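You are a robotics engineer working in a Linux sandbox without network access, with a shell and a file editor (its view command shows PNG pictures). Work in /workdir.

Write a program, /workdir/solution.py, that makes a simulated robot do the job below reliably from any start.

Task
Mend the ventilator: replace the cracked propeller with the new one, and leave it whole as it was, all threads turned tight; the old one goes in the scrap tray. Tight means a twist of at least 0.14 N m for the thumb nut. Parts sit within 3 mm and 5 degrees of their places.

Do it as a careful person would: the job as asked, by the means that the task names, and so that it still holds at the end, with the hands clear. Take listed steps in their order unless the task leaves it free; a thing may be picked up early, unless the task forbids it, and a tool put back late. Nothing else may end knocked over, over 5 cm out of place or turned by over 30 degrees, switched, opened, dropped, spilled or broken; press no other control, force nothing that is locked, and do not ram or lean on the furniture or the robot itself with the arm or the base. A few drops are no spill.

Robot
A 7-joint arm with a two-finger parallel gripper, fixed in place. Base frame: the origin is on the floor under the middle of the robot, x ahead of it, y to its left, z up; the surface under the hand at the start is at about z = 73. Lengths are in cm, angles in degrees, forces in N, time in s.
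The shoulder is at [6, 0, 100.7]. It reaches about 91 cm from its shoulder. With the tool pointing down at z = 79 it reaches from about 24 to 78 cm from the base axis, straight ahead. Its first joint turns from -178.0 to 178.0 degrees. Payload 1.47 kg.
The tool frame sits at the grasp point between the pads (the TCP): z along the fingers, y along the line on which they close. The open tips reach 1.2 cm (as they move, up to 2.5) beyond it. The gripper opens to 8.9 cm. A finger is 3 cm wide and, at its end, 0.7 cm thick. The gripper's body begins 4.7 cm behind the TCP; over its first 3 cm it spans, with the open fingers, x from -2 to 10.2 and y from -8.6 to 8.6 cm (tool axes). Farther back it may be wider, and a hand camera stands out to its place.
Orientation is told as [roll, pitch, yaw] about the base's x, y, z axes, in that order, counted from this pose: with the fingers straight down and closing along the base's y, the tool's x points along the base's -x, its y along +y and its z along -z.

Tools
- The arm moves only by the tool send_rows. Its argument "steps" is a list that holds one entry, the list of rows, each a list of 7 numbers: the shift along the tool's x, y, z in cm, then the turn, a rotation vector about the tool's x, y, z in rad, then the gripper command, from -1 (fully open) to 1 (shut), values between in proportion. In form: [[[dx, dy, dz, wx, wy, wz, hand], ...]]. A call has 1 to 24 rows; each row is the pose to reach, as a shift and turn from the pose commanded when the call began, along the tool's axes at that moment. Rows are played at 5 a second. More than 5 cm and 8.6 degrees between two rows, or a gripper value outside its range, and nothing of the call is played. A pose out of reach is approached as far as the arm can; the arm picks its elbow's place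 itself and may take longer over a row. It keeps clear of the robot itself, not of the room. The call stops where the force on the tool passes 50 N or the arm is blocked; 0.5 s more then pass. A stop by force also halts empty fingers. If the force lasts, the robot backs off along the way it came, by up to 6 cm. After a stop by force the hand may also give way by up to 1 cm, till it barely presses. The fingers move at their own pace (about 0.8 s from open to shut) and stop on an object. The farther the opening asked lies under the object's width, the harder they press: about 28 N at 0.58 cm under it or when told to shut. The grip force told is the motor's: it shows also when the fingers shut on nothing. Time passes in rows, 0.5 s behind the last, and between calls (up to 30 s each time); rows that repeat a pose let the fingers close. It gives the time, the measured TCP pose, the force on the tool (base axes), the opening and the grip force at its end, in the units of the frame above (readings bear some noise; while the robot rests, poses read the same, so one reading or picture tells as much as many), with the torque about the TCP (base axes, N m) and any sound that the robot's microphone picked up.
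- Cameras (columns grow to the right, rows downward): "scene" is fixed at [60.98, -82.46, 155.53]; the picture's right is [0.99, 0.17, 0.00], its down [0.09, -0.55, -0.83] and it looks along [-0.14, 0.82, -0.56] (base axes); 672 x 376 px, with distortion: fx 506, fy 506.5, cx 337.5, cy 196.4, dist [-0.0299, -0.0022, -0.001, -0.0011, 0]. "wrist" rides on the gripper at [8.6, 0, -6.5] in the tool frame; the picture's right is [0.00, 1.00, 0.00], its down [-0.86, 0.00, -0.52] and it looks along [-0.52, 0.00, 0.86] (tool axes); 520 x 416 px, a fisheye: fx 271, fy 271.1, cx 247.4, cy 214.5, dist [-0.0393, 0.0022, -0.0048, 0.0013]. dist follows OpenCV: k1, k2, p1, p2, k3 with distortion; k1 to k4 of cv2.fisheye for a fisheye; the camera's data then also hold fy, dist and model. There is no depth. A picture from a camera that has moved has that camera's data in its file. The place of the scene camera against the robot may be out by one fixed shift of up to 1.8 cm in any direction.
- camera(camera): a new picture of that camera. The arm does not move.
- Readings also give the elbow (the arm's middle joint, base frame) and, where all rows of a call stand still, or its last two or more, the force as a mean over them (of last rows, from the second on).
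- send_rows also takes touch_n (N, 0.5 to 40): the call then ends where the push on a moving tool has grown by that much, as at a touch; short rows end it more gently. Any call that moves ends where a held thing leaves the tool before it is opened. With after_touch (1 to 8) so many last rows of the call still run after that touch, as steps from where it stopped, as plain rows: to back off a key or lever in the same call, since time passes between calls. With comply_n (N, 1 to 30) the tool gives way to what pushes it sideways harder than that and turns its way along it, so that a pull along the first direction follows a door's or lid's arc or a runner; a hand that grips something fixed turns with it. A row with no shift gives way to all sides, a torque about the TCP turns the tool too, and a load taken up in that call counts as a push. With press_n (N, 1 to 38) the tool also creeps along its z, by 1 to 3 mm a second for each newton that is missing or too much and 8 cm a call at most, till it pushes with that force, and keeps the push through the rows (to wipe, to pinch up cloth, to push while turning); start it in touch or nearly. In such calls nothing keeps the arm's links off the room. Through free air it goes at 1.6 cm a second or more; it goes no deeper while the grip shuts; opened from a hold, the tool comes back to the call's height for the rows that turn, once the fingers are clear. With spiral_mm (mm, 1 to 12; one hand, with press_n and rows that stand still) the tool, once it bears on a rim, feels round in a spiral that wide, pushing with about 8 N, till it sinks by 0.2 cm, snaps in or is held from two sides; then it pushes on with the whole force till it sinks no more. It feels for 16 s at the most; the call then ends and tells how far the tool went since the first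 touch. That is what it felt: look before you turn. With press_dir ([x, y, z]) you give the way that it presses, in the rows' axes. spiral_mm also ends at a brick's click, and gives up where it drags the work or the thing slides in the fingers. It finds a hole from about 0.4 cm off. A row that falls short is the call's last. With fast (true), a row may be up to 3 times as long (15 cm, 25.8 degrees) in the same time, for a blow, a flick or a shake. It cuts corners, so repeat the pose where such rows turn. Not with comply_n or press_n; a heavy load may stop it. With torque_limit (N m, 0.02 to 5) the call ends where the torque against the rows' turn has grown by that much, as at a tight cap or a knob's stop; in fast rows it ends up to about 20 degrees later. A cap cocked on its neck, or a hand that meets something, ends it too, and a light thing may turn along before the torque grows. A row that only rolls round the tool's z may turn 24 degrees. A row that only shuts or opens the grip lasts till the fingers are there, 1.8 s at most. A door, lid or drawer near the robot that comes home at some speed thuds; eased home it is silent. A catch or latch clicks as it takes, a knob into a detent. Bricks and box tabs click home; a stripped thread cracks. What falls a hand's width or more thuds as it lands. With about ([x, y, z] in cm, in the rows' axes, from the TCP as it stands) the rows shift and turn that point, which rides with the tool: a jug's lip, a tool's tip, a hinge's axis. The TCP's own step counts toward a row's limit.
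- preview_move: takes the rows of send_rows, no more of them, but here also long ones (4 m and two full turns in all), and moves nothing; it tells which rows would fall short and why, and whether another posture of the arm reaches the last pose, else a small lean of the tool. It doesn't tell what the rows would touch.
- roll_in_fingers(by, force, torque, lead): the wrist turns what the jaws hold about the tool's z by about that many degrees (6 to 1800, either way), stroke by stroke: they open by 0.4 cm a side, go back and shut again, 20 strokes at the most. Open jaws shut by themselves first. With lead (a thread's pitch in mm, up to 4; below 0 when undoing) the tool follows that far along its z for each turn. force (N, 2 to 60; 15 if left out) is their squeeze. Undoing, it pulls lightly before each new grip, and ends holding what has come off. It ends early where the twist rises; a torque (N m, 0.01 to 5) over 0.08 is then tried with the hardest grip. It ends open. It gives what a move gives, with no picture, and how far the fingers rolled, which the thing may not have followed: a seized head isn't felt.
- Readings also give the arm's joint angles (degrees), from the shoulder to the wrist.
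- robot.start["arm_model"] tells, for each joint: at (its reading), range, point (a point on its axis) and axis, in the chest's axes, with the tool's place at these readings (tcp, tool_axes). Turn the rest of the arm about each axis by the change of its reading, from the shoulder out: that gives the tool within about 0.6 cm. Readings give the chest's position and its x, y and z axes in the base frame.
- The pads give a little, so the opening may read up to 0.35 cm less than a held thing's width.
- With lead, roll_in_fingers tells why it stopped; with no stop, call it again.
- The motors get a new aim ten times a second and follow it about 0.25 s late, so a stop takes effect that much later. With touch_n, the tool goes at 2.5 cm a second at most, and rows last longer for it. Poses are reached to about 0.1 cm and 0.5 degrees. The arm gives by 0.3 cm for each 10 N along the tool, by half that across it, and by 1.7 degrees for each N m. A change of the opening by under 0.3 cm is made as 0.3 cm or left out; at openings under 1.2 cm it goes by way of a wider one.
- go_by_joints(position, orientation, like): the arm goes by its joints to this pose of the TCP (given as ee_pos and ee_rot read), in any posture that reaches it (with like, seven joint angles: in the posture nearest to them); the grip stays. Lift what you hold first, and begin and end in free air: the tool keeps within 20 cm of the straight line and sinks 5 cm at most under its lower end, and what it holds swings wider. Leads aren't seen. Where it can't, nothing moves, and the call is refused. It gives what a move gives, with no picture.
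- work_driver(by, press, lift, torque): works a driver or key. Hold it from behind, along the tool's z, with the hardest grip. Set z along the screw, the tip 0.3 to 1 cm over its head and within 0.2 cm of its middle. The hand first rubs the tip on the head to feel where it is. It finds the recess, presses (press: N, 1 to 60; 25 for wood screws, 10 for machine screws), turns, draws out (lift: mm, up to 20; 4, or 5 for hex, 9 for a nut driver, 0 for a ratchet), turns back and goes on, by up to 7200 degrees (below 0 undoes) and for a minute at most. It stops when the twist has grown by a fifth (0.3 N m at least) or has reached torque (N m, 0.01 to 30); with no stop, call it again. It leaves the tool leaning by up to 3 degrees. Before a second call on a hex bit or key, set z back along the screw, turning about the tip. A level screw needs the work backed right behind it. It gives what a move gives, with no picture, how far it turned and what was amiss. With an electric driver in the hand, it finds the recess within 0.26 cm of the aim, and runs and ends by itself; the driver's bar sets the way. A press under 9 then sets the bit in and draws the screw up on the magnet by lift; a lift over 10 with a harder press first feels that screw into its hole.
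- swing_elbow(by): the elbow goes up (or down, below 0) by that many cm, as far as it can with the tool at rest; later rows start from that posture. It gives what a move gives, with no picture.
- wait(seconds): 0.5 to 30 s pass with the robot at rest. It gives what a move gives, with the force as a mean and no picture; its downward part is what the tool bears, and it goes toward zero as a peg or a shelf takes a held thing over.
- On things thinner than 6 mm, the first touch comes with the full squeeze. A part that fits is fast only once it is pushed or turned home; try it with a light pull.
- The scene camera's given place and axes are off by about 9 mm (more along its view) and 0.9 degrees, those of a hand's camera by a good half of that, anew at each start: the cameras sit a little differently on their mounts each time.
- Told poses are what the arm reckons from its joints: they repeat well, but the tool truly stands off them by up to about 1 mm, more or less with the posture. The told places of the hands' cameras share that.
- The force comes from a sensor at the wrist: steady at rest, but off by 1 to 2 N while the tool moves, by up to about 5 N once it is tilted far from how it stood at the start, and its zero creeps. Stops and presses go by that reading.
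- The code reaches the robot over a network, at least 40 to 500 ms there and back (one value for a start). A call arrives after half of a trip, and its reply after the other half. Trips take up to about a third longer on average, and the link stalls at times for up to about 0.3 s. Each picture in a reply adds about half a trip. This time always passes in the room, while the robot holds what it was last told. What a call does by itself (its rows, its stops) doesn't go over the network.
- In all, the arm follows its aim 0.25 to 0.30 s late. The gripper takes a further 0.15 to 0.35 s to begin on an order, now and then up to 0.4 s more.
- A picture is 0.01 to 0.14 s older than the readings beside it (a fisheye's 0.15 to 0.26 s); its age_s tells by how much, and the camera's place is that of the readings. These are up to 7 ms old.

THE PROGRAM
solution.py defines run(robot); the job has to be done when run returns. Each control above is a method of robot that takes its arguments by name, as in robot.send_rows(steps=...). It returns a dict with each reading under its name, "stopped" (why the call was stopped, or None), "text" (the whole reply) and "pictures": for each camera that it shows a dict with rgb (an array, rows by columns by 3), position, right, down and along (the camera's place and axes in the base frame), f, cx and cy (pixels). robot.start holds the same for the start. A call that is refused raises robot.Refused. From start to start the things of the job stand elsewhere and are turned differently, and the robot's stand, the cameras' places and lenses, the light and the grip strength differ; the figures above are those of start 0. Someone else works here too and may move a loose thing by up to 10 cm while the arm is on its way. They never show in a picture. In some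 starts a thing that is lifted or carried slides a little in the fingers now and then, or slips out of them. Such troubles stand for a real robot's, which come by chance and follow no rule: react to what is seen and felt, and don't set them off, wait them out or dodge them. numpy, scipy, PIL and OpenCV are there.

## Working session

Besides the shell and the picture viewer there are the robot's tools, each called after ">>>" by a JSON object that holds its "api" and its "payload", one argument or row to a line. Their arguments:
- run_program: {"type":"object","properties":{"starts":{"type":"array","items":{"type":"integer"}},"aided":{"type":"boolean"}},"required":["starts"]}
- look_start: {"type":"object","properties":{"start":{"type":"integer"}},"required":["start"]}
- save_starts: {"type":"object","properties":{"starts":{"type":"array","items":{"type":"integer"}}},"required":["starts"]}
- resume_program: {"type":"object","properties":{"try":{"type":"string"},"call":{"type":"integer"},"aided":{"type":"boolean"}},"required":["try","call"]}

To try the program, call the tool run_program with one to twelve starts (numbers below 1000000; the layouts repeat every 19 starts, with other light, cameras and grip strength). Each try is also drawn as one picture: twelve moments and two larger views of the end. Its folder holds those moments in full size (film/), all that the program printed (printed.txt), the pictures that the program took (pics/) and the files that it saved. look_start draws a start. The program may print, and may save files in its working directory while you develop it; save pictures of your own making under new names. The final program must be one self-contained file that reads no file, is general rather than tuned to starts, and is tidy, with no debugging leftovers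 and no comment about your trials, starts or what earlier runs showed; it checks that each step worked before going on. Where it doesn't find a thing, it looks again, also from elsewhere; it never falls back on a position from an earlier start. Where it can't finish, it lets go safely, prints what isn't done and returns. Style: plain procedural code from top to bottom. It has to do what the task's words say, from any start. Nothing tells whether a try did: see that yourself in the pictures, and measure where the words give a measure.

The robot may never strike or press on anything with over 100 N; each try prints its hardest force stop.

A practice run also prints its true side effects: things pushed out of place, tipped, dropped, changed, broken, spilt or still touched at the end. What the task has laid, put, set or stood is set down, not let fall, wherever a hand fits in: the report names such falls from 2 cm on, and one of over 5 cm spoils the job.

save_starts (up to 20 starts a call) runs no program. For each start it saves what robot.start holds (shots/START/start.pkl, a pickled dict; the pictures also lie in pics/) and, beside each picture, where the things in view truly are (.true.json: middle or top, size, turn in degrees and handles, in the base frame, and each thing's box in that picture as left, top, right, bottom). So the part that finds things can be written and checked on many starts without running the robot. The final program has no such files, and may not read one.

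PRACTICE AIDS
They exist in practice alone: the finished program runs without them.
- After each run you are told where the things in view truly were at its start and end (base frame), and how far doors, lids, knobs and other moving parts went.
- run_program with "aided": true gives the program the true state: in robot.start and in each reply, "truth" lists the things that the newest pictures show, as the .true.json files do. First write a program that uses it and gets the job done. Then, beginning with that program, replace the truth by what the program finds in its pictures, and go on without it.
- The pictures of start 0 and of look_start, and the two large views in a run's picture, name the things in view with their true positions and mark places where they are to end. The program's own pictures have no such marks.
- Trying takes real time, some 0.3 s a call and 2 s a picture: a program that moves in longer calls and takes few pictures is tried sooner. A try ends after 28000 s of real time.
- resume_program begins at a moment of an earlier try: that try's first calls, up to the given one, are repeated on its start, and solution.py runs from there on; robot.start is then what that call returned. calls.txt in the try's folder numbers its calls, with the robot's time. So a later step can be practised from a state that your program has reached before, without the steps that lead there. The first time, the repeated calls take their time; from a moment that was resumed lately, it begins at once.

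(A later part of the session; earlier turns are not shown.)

View /workdir/runs/068_start233/film.png

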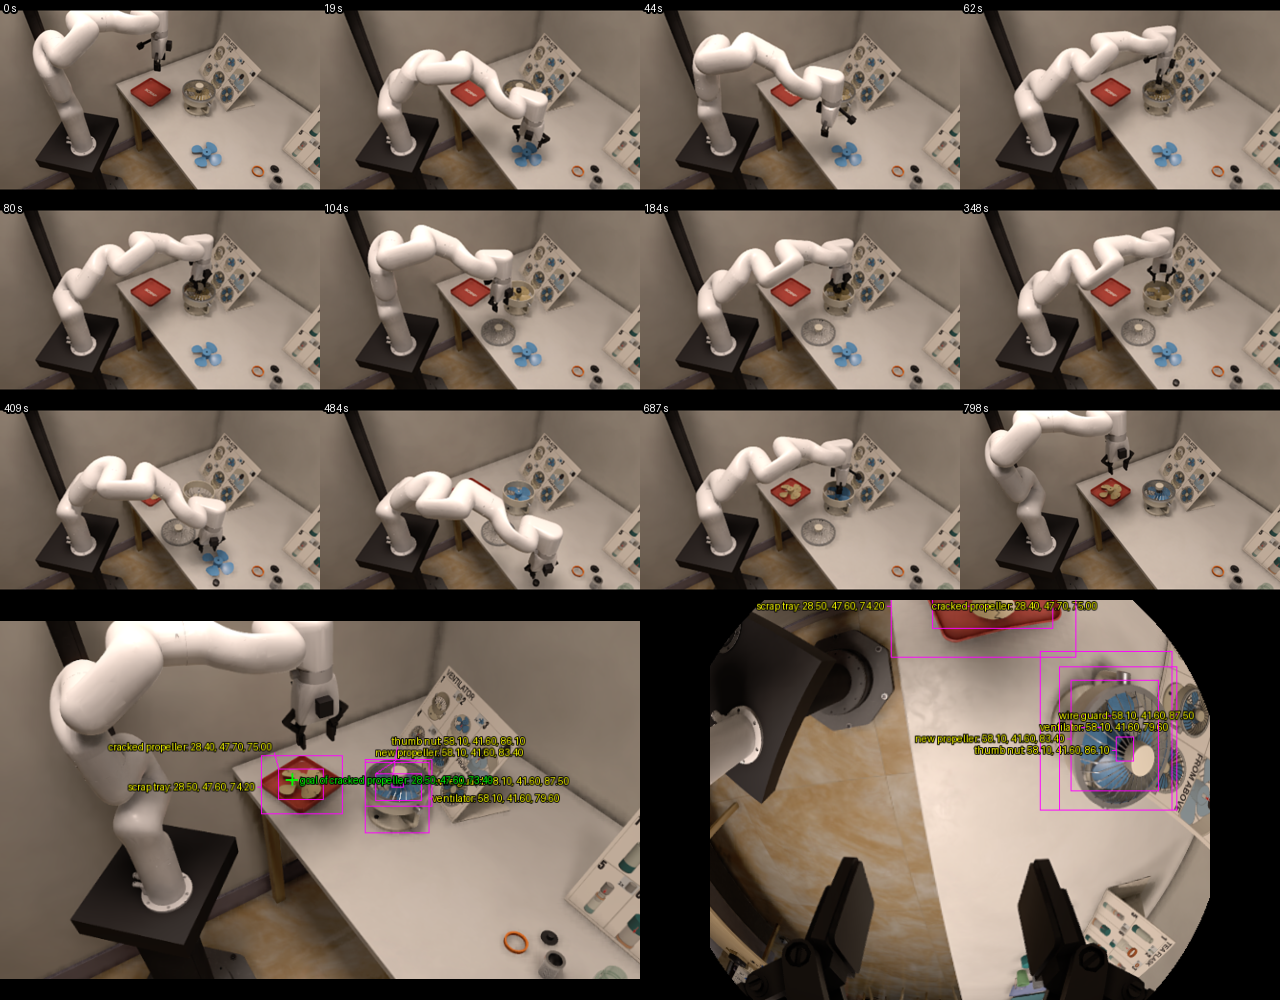

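View /workdir/runs/068_start226/film.png

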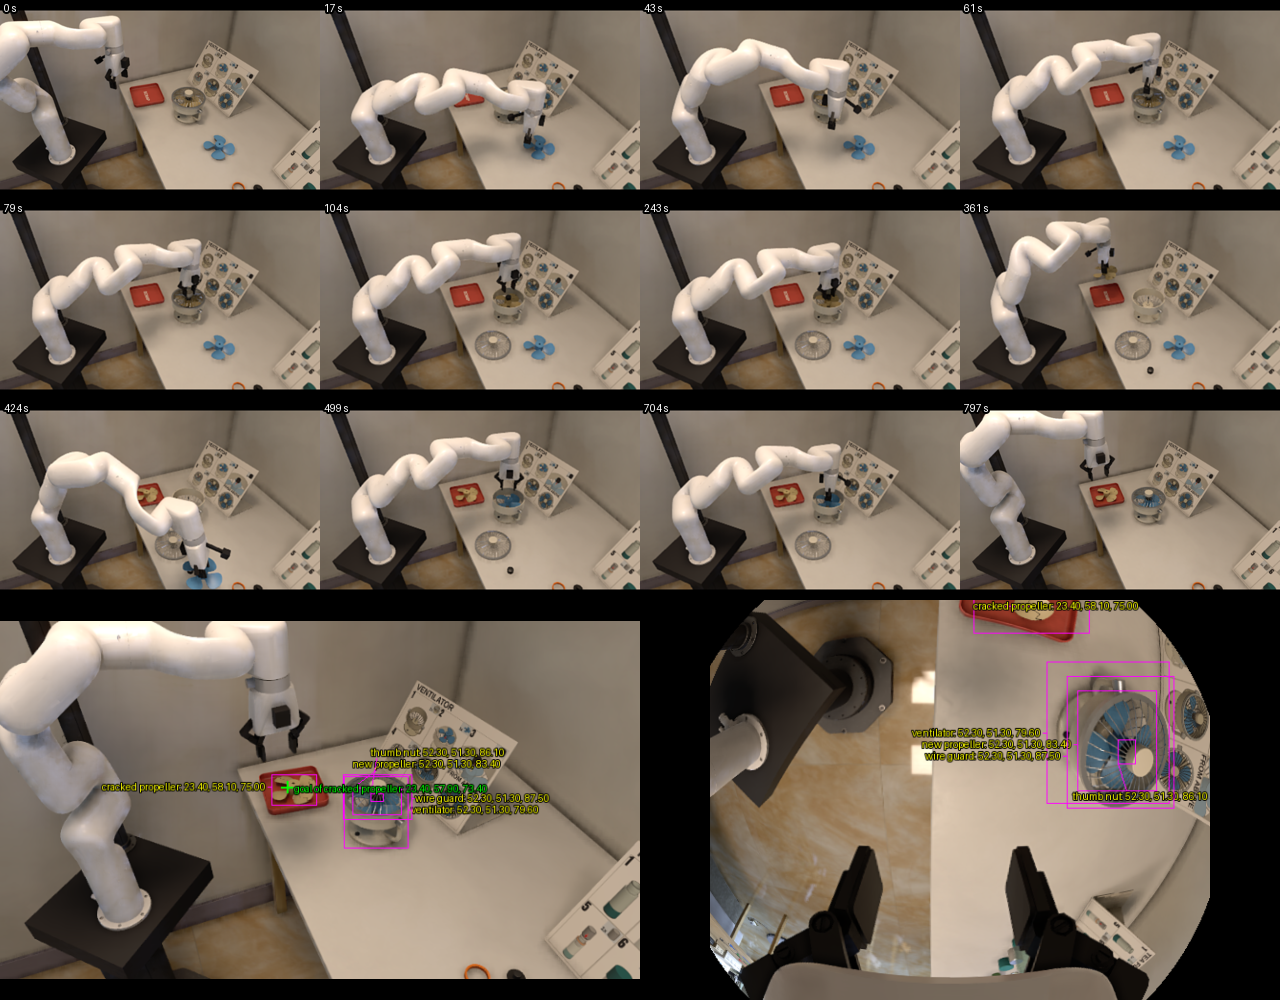

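```bash
cd /workdir; cat runs/068_start233/printed.txt; ls runs/068_start233 runs/068_start233/pics | tr '\n' ' '; echo; for k in 226 227; do echo $k; grep -n roll_in runs/068_start$k/calls.txt | tr '\n' ';'; echo; done
```

```text
The guard is not in the fingers; looking for it.
The ventilator is mended.
runs/068_start233: calls.txt film film.png pics printed.txt solution.py  runs/068_start233/pics: 000_scene.json 000_scene.png 000_wrist.json 000_wrist.png 006_wrist.json 006_wrist.png 009_wrist.json 009_wrist.png 013_wrist.json 013_wrist.png 016_wrist.json 016_wrist.png 020_wrist.json 020_wrist.png 025_wrist.json 025_wrist.png 030_wrist.json 030_wrist.png 034_wrist.json 034_wrist.png 037_wrist.json 037_wrist.png 041_wrist.json 041_wrist.png 045_wrist.json 045_wrist.png 048_wrist.json 048_wrist.png 052_wrist.json 052_wrist.png 056_wrist.json 056_wrist.png 058_wrist.json 058_wrist.png 063_wrist.json 063_wrist.png 092_wrist.json 092_wrist.png 095_wrist.json 095_wrist.png 122_wrist.json 122_wrist.png 125_wrist.json 125_wrist.png 127_wrist.json 127_wrist.png 132_wrist.json 132_wrist.png 134_wrist.json 134_wrist.png 145_wrist.json 145_wrist.png 155_wrist.json 155_wrist.png 158_wrist.json 158_wrist.png 161_wrist.json 161_wrist.png 165_wrist.json 165_wrist.png 169_wrist.json 169_wrist.png 173_wrist.json 173_wrist.png 178_wrist.json 178_wrist.png 182_wrist.json 182_wrist.png 185_wrist.json 185_wrist.png 189_wrist.json 189_wrist.png 195_wrist.json 195_wrist.png 198_wrist.json 198_wrist.png 209_wrist.json 209_wrist.png 211_wrist.json 211_wrist.png 215_wrist.json 215_wrist.png 220_wrist.json 220_wrist.png 223_wrist.json 223_wrist.png 226_wrist.json 226_wrist.png 232_wrist.json 232_wrist.png 238_wrist.json 238_wrist.png 262_wrist.json 262_wrist.png 264_wrist.json 264_wrist.png 268_wrist.json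 268_wrist.png 272_wrist.json 272_wrist.png 275_wrist.json 275_wrist.png 279_wrist.json 279_wrist.png 289_wrist.json 289_wrist.png 293_wrist.json 293_wrist.png 296_wrist.json 296_wrist.png 299_wrist.json 299_wrist.png 306_wrist.json 306_wrist.png 309_wrist.json 309_wrist.png 312_wrist.json 312_wrist.png 315_wrist.json 315_wrist.png 326_wrist.json 326_wrist.png 
226
79:79 178.1 s roll_in_fingers;81:81 242.6 s roll_in_fingers;83:83 304.7 s roll_in_fingers;229:229 596.5 s roll_in_fingers;231:231 650.1 s roll_in_fingers;233:233 704.4 s roll_in_fingers;235:235 719.8 s roll_in_fingers;
227
80:80 189.7 s roll_in_fingers;82:82 253.1 s roll_in_fingers;84:84 314.4 s roll_in_fingers;202:202 559.8 s roll_in_fingers;204:204 614.0 s roll_in_fingers;206:206 668.4 s roll_in_fingers;208:208 682.3 s roll_in_fingers;
```

```bash
cd /workdir; sed -n 233,252p runs/068_start226/calls.txt | tr '\n' ';'; echo; sed -n 206,222p runs/068_start227/calls.txt | tr '\n' ';'; echo
cat > dev/meas.py <<'EOF'
import numpy as np
def run(robot):
    r = robot.start
    print("begin", r["ee_pos"], r["ee_rot"], r["finger_gap"], r["ft_torque"])
    shut = 1 - 2 * (2.96 - 0.85) / 8.9
    def row(deg, hand): return robot.send_rows(steps=[[[0, 0, 0, 0, 0, float(np.radians(deg)), hand]] * 2])
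    r = row(0, 0.0); rest = r["ft_torque"][2]
    print("open", r["finger_gap"], r["ft_torque"])
    r = row(0, shut); print("shut", r["finger_gap"], r["ft_torque"])
    out = []
    for i in range(24):
        r = row(-0.7, shut); out.append(round(r["ft_torque"][2] - rest, 2))
    print("undoing twist", out)
EOF
cp dev/meas.py solution.py
python3 - <<'EOF'
import cv2, numpy as np
ims=[cv2.imread(f'/workdir/runs/068_start233/pics/{n}_wrist.png') for n in ('279','289','293','296','299','306')]
for im,n in zip(ims,('279','289','293','296','299','306')): cv2.putText(im,n,(5,25),0,0.8,(0,255,0),2)
cv2.imwrite('/workdir/pics/a.png',np.vstack([np.hstack(ims[:3]),np.hstack(ims[3:])]))
EOF
```

```text
233 704.4 s roll_in_fingers;234 705.5 s send_rows;235 719.8 s roll_in_fingers;236 721.0 s send_rows;237 722.9 s send_rows;238 724.1 s send_rows;239 725.7 s send_rows;240 727.3 s send_rows;241 728.6 s send_rows;242 729.9 s wait;243 730.1 s camera;244 731.6 s wait;245 731.8 s camera;246 733.3 s send_rows;247 737.3 s send_rows;248 738.5 s wait;249 738.8 s camera;250 740.1 s send_rows;251 744.7 s send_rows;252 746.0 s wait;
206 668.4 s roll_in_fingers;207 669.7 s send_rows;208 682.3 s roll_in_fingers;209 683.6 s send_rows;210 685.3 s send_rows;211 686.5 s send_rows;212 687.8 s send_rows;213 689.3 s send_rows;214 691.0 s send_rows;215 692.5 s send_rows;216 693.8 s wait;217 694.2 s camera;218 695.8 s wait;219 696.2 s camera;220 698.2 s send_rows;221 702.4 s send_rows;222 703.8 s wait;
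```

View /workdir/pics/a.png

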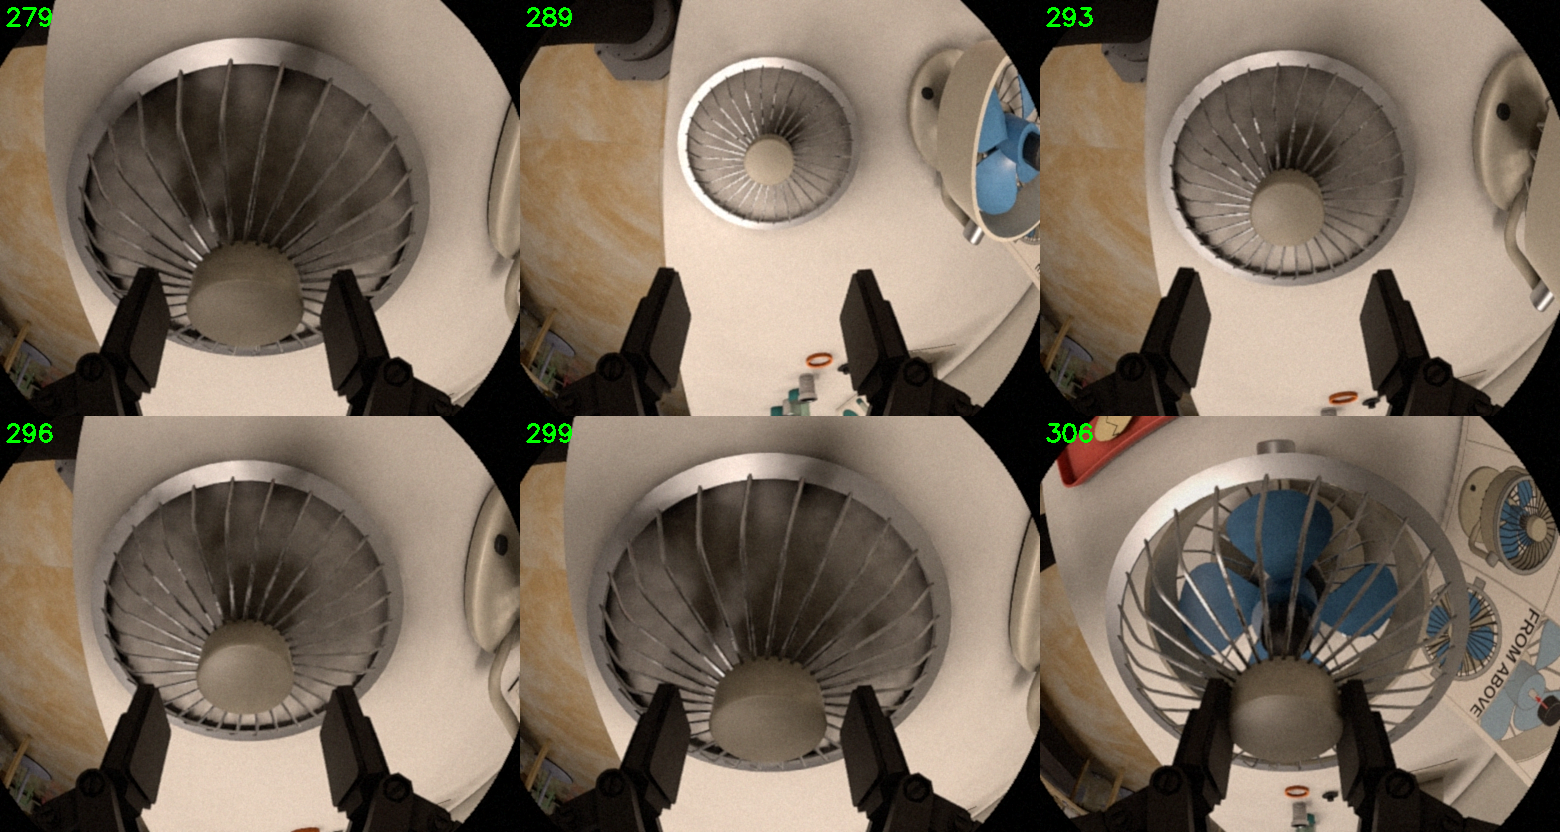

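>>> {"api": "resume_program", "payload": {
  "try": "068_start226",
  "call": 239
}}

```text
start 226: the program ran to its end; ended at 758 s after 26 calls; force stops 0; side effects: df nut is still touched; picture: runs/069_start226/film.png
truly, at the start (base frame, cm): ventilator middle [52.3, 51.3, 79.6], turned -31.0 degrees; new propeller middle [74.7, 34.3, 74.6], turned 88.0 degrees; thumb nut middle [52.3, 51.3, 86.1], turned -31.0 degrees; wire guard middle [52.3, 51.3, 87.5], turned -31.0 degrees; cracked propeller middle [52.3, 51.3, 83.4], turned -31.0 degrees; scrap top [23.4, 57.9, 73.4], turned -52.0 degrees
truly, at the end (base frame, cm): ventilator middle [52.3, 51.3, 79.6], turned -31.0 degrees; new propeller middle [52.3, 51.3, 83.4], turned 52.0 degrees; thumb nut middle [52.3, 51.3, 86.1], turned 3.0 degrees; wire guard middle [52.9, 27.2, 75.2], turned -21.0 degrees; cracked propeller middle [23.4, 58.1, 75.0], turned 49.0 degrees; scrap top [23.4, 57.9, 73.4], turned -52.0 degrees; ventilator leaflet middle [63.9, 78.3, 86.3], turned -37.0 degrees; scrap tray middle [23.4, 57.9, 74.2], turned -52.0 degrees
begin [52.23, 51.32, 87.97] [0.1, 0.0, -146.2] 4.75 [-0.03, 0.05, 0.0]
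open 4.43 [-0.06, 0.05, 0.0]
shut 2.95 [-0.02, 0.08, 0.05]
undoing twist [-0.17, -0.23, -0.2, -0.23, -0.23, -0.2, -0.24, -0.17, -0.2, -0.2, -0.2, -0.21, -0.17, -0.15, -0.19, -0.18, -0.18, -0.18, -0.16, -0.18, -0.18, -0.16, -0.16, -0.14]
```

```bash
cd /workdir; cp old/final_068.py solution.py; cmp solution.py runs/068_start224/solution.py && echo "identical to the tested program"; wc -l solution.py; awk 'length>120' solution.py; grep -nE "open\(|pickle|truth|_test" solution.py; grep -n "print(" solution.py
```

```text
identical to the tested program
1246 solution.py
997:            print(f"The {name} is not in the fingers; looking for it.")
1175:        print(f"Looked round, but {reason}; the propeller has to come off.")
1225:        print("The hand could not be taken clear:", reason)
1242:            print(f"Stopped: {reason}. Not done:", ", ".join(title for title, _ in steps[number:]))
1245:        print("The ventilator is mended.")
```

>>> {"api": "run_program", "payload": {
  "starts": [236,237,238,239,240,241,242,243,244,245,246,247]
}}

```text
start 236: the program ran to its end; ended at 744 s after 289 calls; force stops 0; side effects: none; picture: runs/070_start236/film.png
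truly, at the start (base frame, cm): ventilator middle [55.9, 41.4, 79.6], turned -43.0 degrees; new propeller middle [69.3, 18.6, 74.6], turned -164.0 degrees; thumb nut middle [55.9, 41.4, 86.1], turned -43.0 degrees; wire guard middle [55.9, 41.4, 87.5], turned -43.0 degrees; cracked propeller middle [55.9, 41.4, 83.4], turned -43.0 degrees; scrap top [32.1, 53.1, 73.4], turned -58.0 degrees
truly, at the end (base frame, cm): ventilator middle [55.9, 41.4, 79.6], turned -43.0 degrees; new propeller middle [55.8, 41.4, 83.4], turned 131.0 degrees; thumb nut middle [55.9, 41.4, 86.1], turned 12.0 degrees; wire guard middle [55.9, 41.4, 87.5], turned -43.0 degrees; cracked propeller middle [32.2, 53.3, 75.0], turned 37.0 degrees; scrap top [32.1, 53.1, 73.4], turned -58.0 degrees; scrap tray middle [32.1, 53.1, 74.2], turned -58.0 degrees
The new propeller is not in the fingers; looking for it.
The ventilator is mended.

start 237: the program ran to its end; ended at 716 s after 272 calls; force stops 0; side effects: none; picture: runs/070_start237/film.png
truly, at the start (base frame, cm): ventilator middle [46.9, 45.2, 79.6], turned -57.0 degrees; new propeller middle [66.4, 21.3, 74.6], turned -170.0 degrees; thumb nut middle [46.9, 45.2, 86.1], turned -57.0 degrees; wire guard middle [46.9, 45.2, 87.5], turned -57.0 degrees; cracked propeller middle [46.9, 45.2, 83.4], turned -57.0 degrees; scrap top [17.6, 57.9, 73.4], turned -67.0 degrees; scrap tray middle [17.6, 57.9, 74.2], turned -67.0 degrees
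truly, at the end (base frame, cm): ventilator middle [46.9, 45.2, 79.6], turned -57.0 degrees; new propeller middle [46.9, 45.2, 83.4], turned -153.0 degrees; thumb nut middle [46.9, 45.2, 86.1], turned -4.0 degrees; wire guard middle [46.9, 45.2, 87.5], turned -58.0 degrees; cracked propeller middle [17.6, 58.2, 75.0], turned -36.0 degrees; scrap top [17.6, 57.9, 73.4], turned -67.0 degrees
The ventilator is mended.

start 238: the program ran to its end; ended at 773 s after 284 calls; force stops 0; side effects: none; picture: runs/070_start238/film.png
truly, at the start (base frame, cm): ventilator middle [45.2, 29.0, 79.6], turned -48.0 degrees; new propeller middle [64.5, 12.4, 74.6], turned 80.0 degrees; thumb nut middle [45.2, 29.0, 86.1], turned -48.0 degrees; wire guard middle [45.2, 29.0, 87.5], turned -48.0 degrees; cracked propeller middle [45.2, 29.0, 83.4], turned -48.0 degrees; scrap top [23.3, 44.7, 73.4], turned -27.0 degrees; scrap tray middle [23.3, 44.7, 74.2], turned -27.0 degrees
truly, at the end (base frame, cm): ventilator middle [45.2, 29.0, 79.6], turned -48.0 degrees; new propeller middle [45.2, 29.0, 83.4], turned 35.0 degrees; thumb nut middle [45.2, 29.0, 86.1], turned 171.0 degrees; wire guard middle [45.2, 29.0, 87.5], turned -48.0 degrees; cracked propeller middle [23.2, 44.8, 75.0], turned 44.0 degrees; scrap top [23.3, 44.7, 73.4], turned -27.0 degrees; scrap tray middle [23.3, 44.7, 74.2], turned -27.0 degrees
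The nut is not in the fingers; looking for it.
The ventilator is mended.

start 239: the program ran to its end; ended at 711 s after 260 calls; force stops 0; side effects: none; picture: runs/070_start239/film.png
truly, at the start (base frame, cm): ventilator middle [44.6, 49.6, 79.6], turned -46.0 degrees; new propeller middle [69.0, 28.2, 74.6], turned 47.0 degrees; thumb nut middle [44.6, 49.6, 86.1], turned -46.0 degrees; wire guard middle [44.6, 49.6, 87.5], turned -46.0 degrees; cracked propeller middle [44.6, 49.6, 83.4], turned -46.0 degrees; scrap top [23.1, 67.3, 73.4], turned -15.0 degrees; scrap tray middle [23.1, 67.3, 74.2], turned -15.0 degrees
truly, at the end (base frame, cm): ventilator middle [44.6, 49.6, 79.6], turned -46.0 degrees; new propeller middle [44.5, 49.6, 83.4], turned 128.0 degrees; thumb nut middle [44.6, 49.6, 86.1], turned -168.0 degrees; wire guard middle [44.6, 49.6, 87.5], turned -46.0 degrees; cracked propeller middle [23.0, 67.5, 75.0], turned 48.0 degrees; scrap top [23.1, 67.3, 73.4], turned -15.0 degrees
The ventilator is mended.

start 240: the program ran to its end; ended at 726 s after 257 calls; force stops 0; side effects: none; picture: runs/070_start240/film.png
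truly, at the start (base frame, cm): ventilator middle [44.2, 35.0, 79.6], turned -40.0 degrees; new propeller middle [60.1, 13.1, 74.6], turned 92.0 degrees; thumb nut middle [44.2, 35.0, 86.1], turned -40.0 degrees; wire guard middle [44.2, 35.0, 87.5], turned -40.0 degrees; cracked propeller middle [44.2, 35.0, 83.4], turned -40.0 degrees; scrap top [25.5, 52.1, 73.4], turned -47.0 degrees; ventilator leaflet middle [55.8, 59.9, 86.3], turned -38.0 degrees; scrap tray middle [25.5, 52.1, 74.2], turned -47.0 degrees
truly, at the end (base frame, cm): ventilator middle [44.2, 35.0, 79.6], turned -40.0 degrees; new propeller middle [44.2, 35.0, 83.4], turned 45.0 degrees; thumb nut middle [44.2, 35.0, 86.1], turned 20.0 degrees; wire guard middle [44.2, 35.0, 87.5], turned -40.0 degrees; cracked propeller middle [25.4, 52.2, 75.0], turned 43.0 degrees; scrap top [25.5, 52.1, 73.4], turned -47.0 degrees; scrap tray middle [25.5, 52.1, 74.2], turned -47.0 degrees
The ventilator is mended.

start 241: the program ran to its end; ended at 709 s after 255 calls; force stops 0; side effects: none; picture: runs/070_start241/film.png
truly, at the start (base frame, cm): ventilator middle [41.8, 44.5, 79.6], turned -43.0 degrees; new propeller middle [59.4, 26.8, 74.6], turned 75.0 degrees; thumb nut middle [41.8, 44.5, 86.1], turned -43.0 degrees; wire guard middle [41.8, 44.5, 87.5], turned -43.0 degrees; cracked propeller middle [41.8, 44.5, 83.4], turned -43.0 degrees; scrap top [24.4, 64.1, 73.4], turned -66.0 degrees
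truly, at the end (base frame, cm): ventilator middle [41.8, 44.5, 79.6], turned -44.0 degrees; new propeller middle [41.8, 44.5, 83.4], turned 129.0 degrees; thumb nut middle [41.8, 44.5, 86.1], turned -161.0 degrees; wire guard middle [41.8, 44.5, 87.5], turned -44.0 degrees; cracked propeller middle [24.3, 64.2, 75.0], turned 49.0 degrees; scrap top [24.4, 64.1, 73.4], turned -66.0 degrees
The ventilator is mended.

start 242: the program ran to its end; ended at 726 s after 274 calls; force stops 0; side effects: none; picture: runs/070_start242/film.png
truly, at the start (base frame, cm): ventilator middle [46.6, 31.3, 79.6], turned -24.0 degrees; new propeller middle [68.4, 6.8, 74.6], turned -139.0 degrees; thumb nut middle [46.6, 31.3, 86.1], turned -24.0 degrees; wire guard middle [46.6, 31.3, 87.5], turned -24.0 degrees; cracked propeller middle [46.6, 31.3, 83.4], turned -24.0 degrees; scrap top [29.1, 54.5, 73.4], turned -49.0 degrees
truly, at the end (base frame, cm): ventilator middle [46.6, 31.3, 79.6], turned -24.0 degrees; new propeller middle [46.5, 31.3, 83.4], turned -117.0 degrees; thumb nut middle [46.6, 31.3, 86.1], turned -146.0 degrees; wire guard middle [46.6, 31.3, 87.5], turned -24.0 degrees; cracked propeller middle [29.1, 54.7, 75.0], turned 38.0 degrees; scrap top [29.1, 54.5, 73.4], turned -49.0 degrees
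The ventilator is mended.

start 243: the program ran to its end; ended at 766 s after 282 calls; force stops 0; side effects: none; picture: runs/070_start243/film.png
truly, at the start (base frame, cm): ventilator middle [43.9, 36.0, 79.6], turned -46.0 degrees; new propeller middle [55.3, 11.1, 74.6], turned -117.0 degrees; thumb nut middle [43.9, 36.0, 86.1], turned -46.0 degrees; wire guard middle [43.9, 36.0, 87.5], turned -46.0 degrees; cracked propeller middle [43.9, 36.0, 83.4], turned -46.0 degrees; scrap top [21.9, 46.7, 73.4], turned -48.0 degrees
truly, at the end (base frame, cm): ventilator middle [43.9, 36.0, 79.6], turned -46.0 degrees; new propeller middle [43.9, 36.0, 83.4], turned -142.0 degrees; thumb nut middle [43.9, 36.0, 86.1], turned 12.0 degrees; wire guard middle [43.9, 36.0, 87.5], turned -46.0 degrees; cracked propeller middle [22.0, 46.8, 75.0], turned 42.0 degrees; scrap top [21.9, 46.7, 73.4], turned -48.0 degrees; scrap tray middle [21.9, 46.7, 74.2], turned -48.0 degrees
The ventilator is mended.

start 244: the program ran to its end; ended at 750 s after 260 calls; force stops 0; side effects: none; picture: runs/070_start244/film.png
truly, at the start (base frame, cm): ventilator middle [38.5, 39.5, 79.6], turned -57.0 degrees; new propeller middle [52.3, 19.0, 74.6], turned 126.0 degrees; thumb nut middle [38.5, 39.5, 86.1], turned -57.0 degrees; wire guard middle [38.5, 39.5, 87.5], turned -57.0 degrees; cracked propeller middle [38.5, 39.5, 83.4], turned -57.0 degrees; scrap top [22.9, 61.0, 73.4], turned -46.0 degrees
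truly, at the end (base frame, cm): ventilator middle [38.5, 39.5, 79.6], turned -57.0 degrees; new propeller middle [38.4, 39.5, 83.4], turned 116.0 degrees; wire guard middle [38.5, 39.5, 87.5], turned -56.0 degrees; cracked propeller middle [22.4, 60.8, 75.0], turned -40.0 degrees; scrap top [22.9, 61.0, 73.4], turned -46.0 degrees
The ventilator is mended.

start 245: the program ran to its end; ended at 804 s after 306 calls; force stops 0; side effects: none; picture: runs/070_start245/film.png
truly, at the start (base frame, cm): ventilator middle [52.3, 51.3, 79.6], turned -31.0 degrees; new propeller middle [74.7, 34.3, 74.6], turned 88.0 degrees; thumb nut middle [52.3, 51.3, 86.1], turned -31.0 degrees; wire guard middle [52.3, 51.3, 87.5], turned -31.0 degrees; cracked propeller middle [52.3, 51.3, 83.4], turned -31.0 degrees; scrap top [23.4, 57.9, 73.4], turned -52.0 degrees; scrap tray middle [23.4, 57.9, 74.2], turned -52.0 degrees
truly, at the end (base frame, cm): ventilator middle [52.3, 51.3, 79.6], turned -31.0 degrees; new propeller middle [52.3, 51.3, 83.4], turned 55.0 degrees; thumb nut middle [52.3, 51.3, 86.1], turned 30.0 degrees; wire guard middle [52.3, 51.3, 87.5], turned -31.0 degrees; cracked propeller middle [23.5, 58.1, 75.0], turned 46.0 degrees; scrap top [23.4, 57.9, 73.4], turned -52.0 degrees
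The ventilator is mended.

start 246: the program ran to its end; ended at 713 s after 267 calls; force stops 0; side effects: none; picture: runs/070_start246/film.png
truly, at the start (base frame, cm): ventilator middle [54.2, 47.9, 79.6], turned -33.0 degrees; new propeller middle [69.1, 24.6, 74.6], turned 38.0 degrees; thumb nut middle [54.2, 47.9, 86.1], turned -33.0 degrees; wire guard middle [54.2, 47.9, 87.5], turned -33.0 degrees; cracked propeller middle [54.2, 47.9, 83.4], turned -33.0 degrees; scrap top [28.3, 58.9, 73.4], turned -64.0 degrees
truly, at the end (base frame, cm): ventilator middle [54.2, 47.9, 79.6], turned -33.0 degrees; new propeller middle [54.1, 47.9, 83.4], turned 53.0 degrees; thumb nut middle [54.2, 47.9, 86.1], turned 31.0 degrees; wire guard middle [54.2, 47.9, 87.5], turned -33.0 degrees; cracked propeller middle [28.3, 59.1, 75.0], turned 43.0 degrees; scrap top [28.3, 58.9, 73.4], turned -64.0 degrees
The ventilator is mended.

start 247: the program ran to its end; ended at 733 s after 271 calls; force stops 0; side effects: none; picture: runs/070_start247/film.png
truly, at the start (base frame, cm): ventilator middle [51.2, 29.4, 79.6], turned -76.0 degrees; new propeller middle [70.1, 5.3, 74.6], turned 91.0 degrees; thumb nut middle [51.2, 29.4, 86.1], turned -76.0 degrees; wire guard middle [51.2, 29.4, 87.5], turned -76.0 degrees; cracked propeller middle [51.2, 29.4, 83.4], turned -76.0 degrees; scrap top [28.0, 53.3, 73.4], turned -55.0 degrees; scrap tray middle [28.0, 53.3, 74.2], turned -55.0 degrees; ventilator leaflet middle [63.0, 57.8, 86.3], turned -54.0 degrees
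truly, at the end (base frame, cm): ventilator middle [51.2, 29.4, 79.6], turned -76.0 degrees; new propeller middle [51.2, 29.4, 83.4], turned 98.0 degrees; thumb nut middle [51.2, 29.4, 86.1], turned -10.0 degrees; wire guard middle [51.2, 29.4, 87.5], turned -76.0 degrees; cracked propeller middle [27.6, 53.3, 75.0], turned -47.0 degrees; scrap top [28.0, 53.3, 73.4], turned -55.0 degrees
The ventilator is mended.
```

```bash
cd /workdir; python3 - <<'EOF'
import cv2, numpy as np, glob
def pics(k): return sorted(glob.glob(f'/workdir/runs/070_start{k}/pics/*_wrist.png'), key=lambda f:int(f.split('/')[-1].split('_')[0]))
def sheet(fs, cols, size, out):
    ims=[]
    for f in fs:
        im=cv2.resize(cv2.imread(f), size, interpolation=cv2.INTER_AREA); cv2.putText(im,f.split('/')[-1].split('_')[0],(4,18),0,0.6,(0,255,0),2); ims.append(im)
    while len(ims)%cols: ims.append(np.zeros_like(ims[0]))
    cv2.imwrite(out, np.vstack([np.hstack(ims[i:i+cols]) for i in range(0,len(ims),cols)]))
sheet(pics(244)[-12:], 4, (400,320), '/workdir/pics/end244.png')
sheet(pics(236)[24:48], 6, (260,208), '/workdir/pics/slip236.png')
sheet(pics(238)[16:52], 6, (260,208), '/workdir/pics/slip238.png')
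EOF
cmp solution.py runs/070_start244/solution.py && echo same
```

```text
same
```

View /workdir/pics/end244.png

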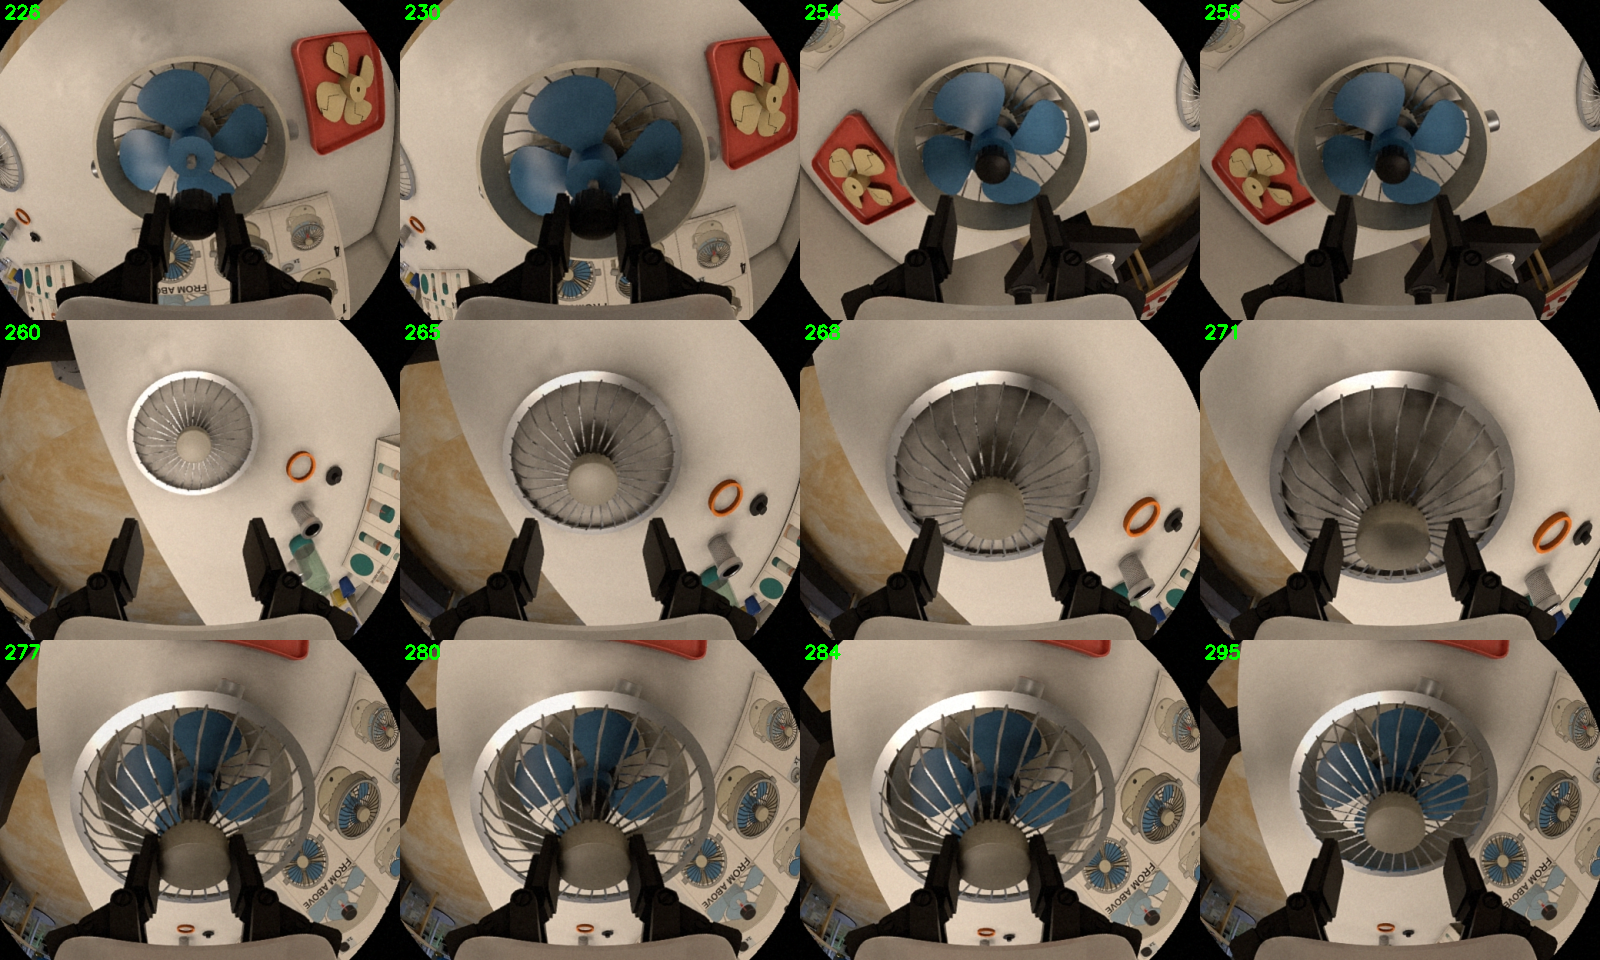

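View /workdir/pics/slip236.png

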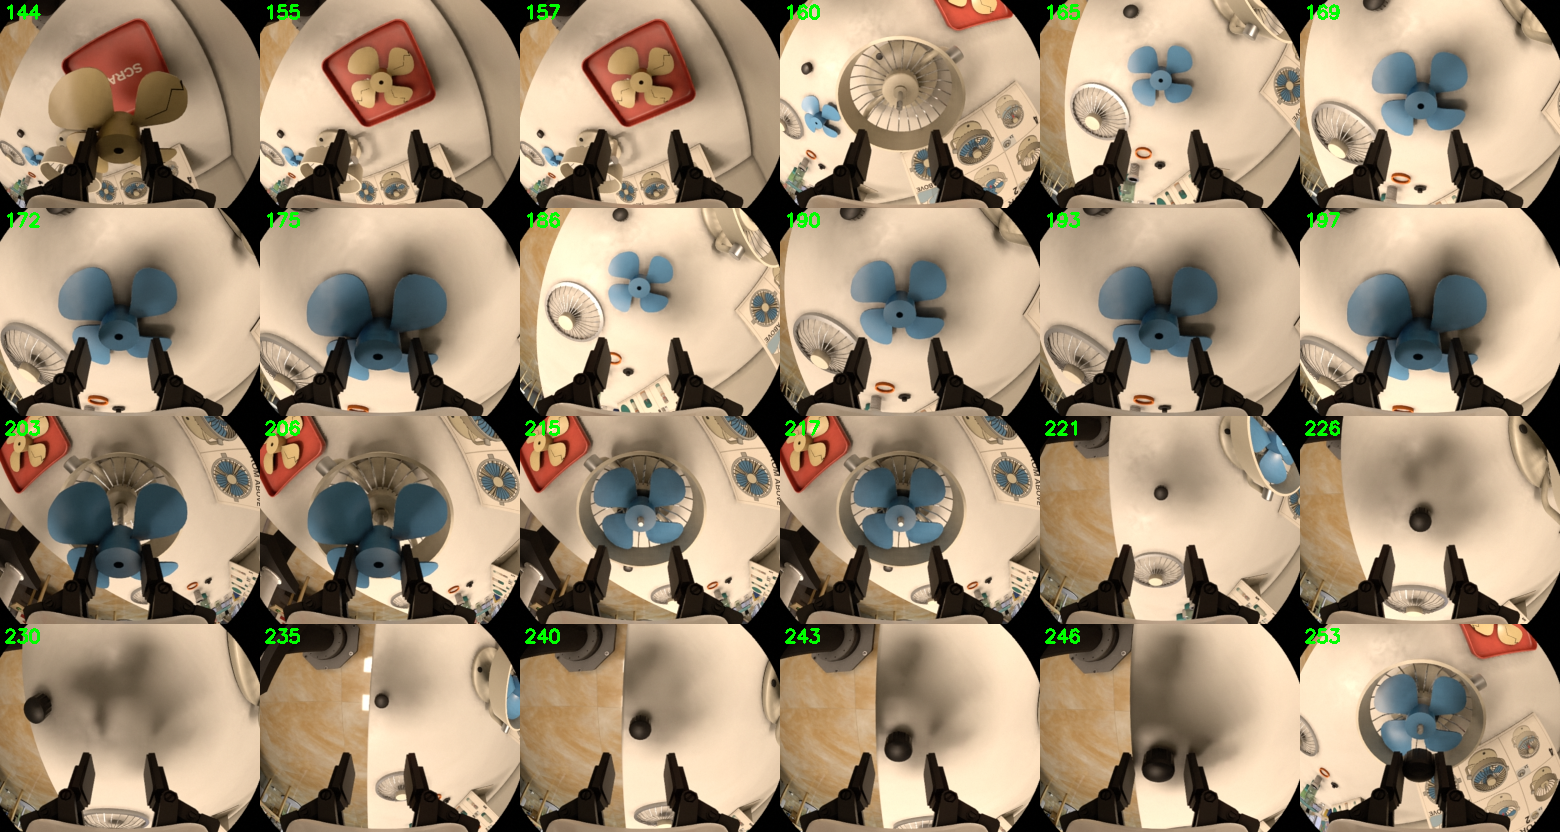

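View /workdir/pics/slip238.png

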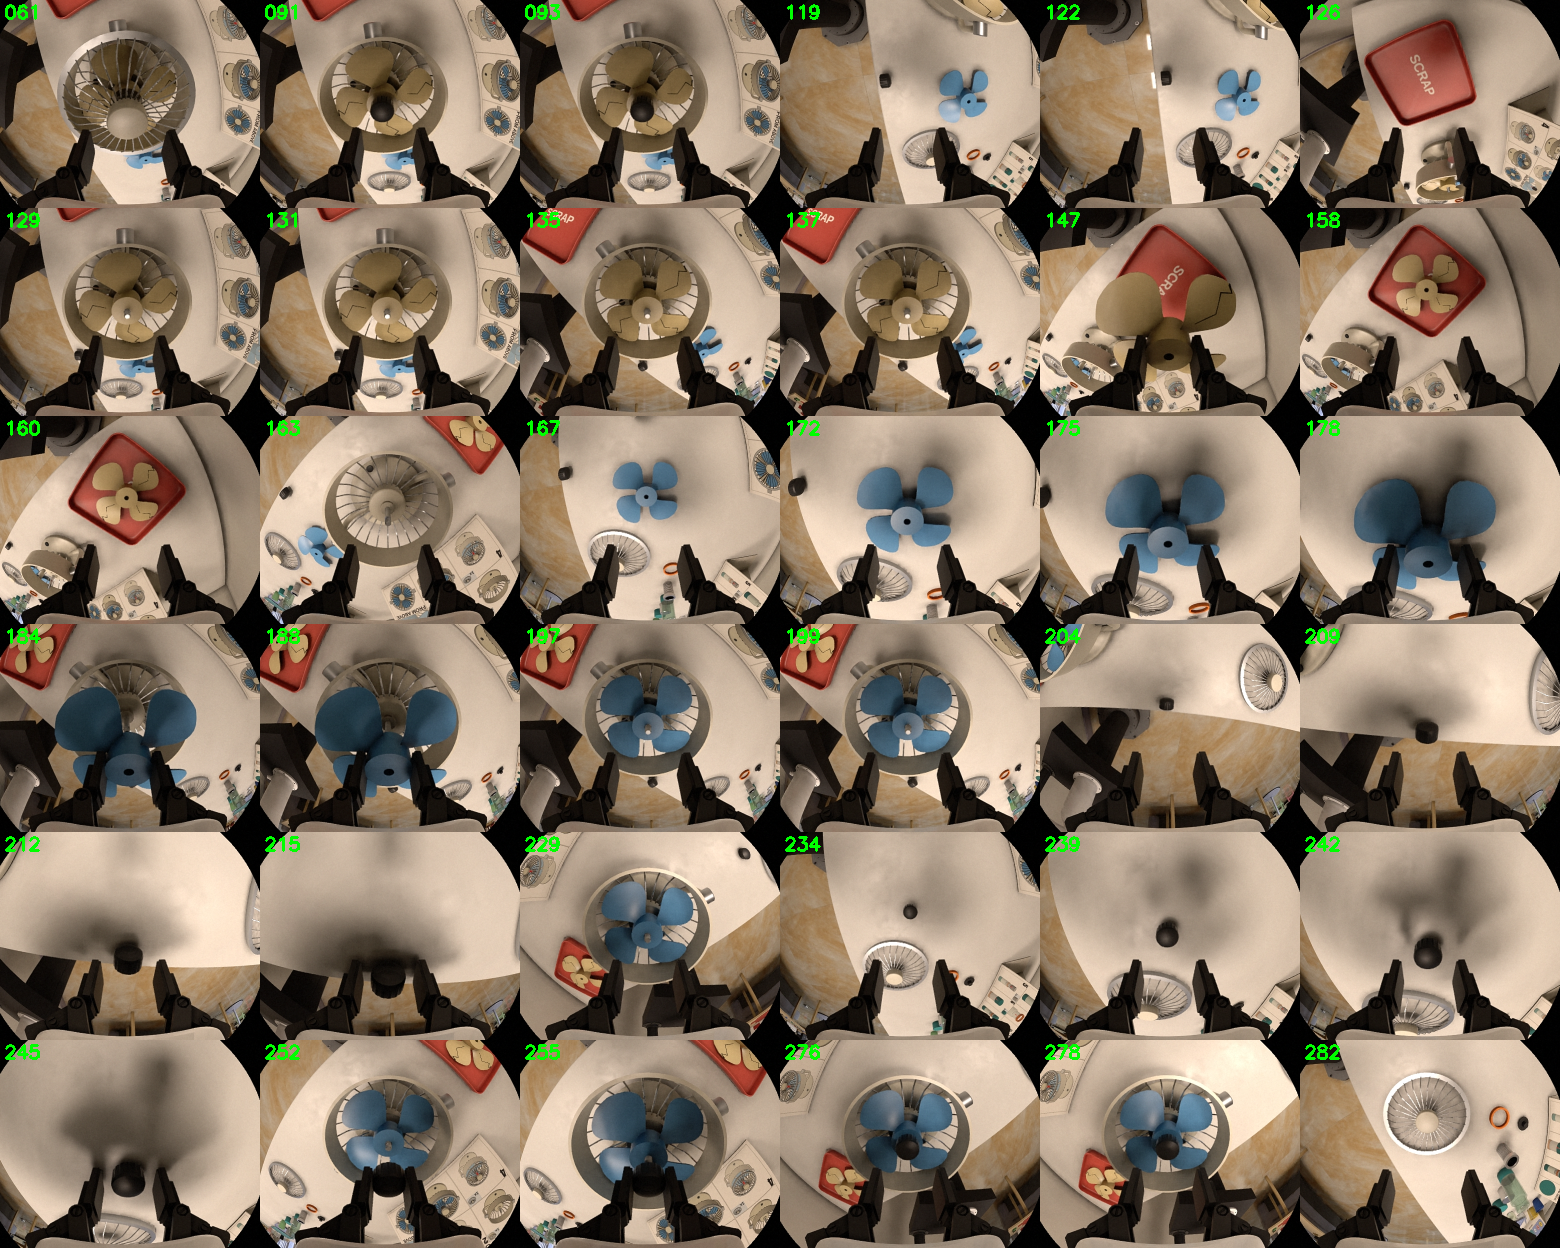

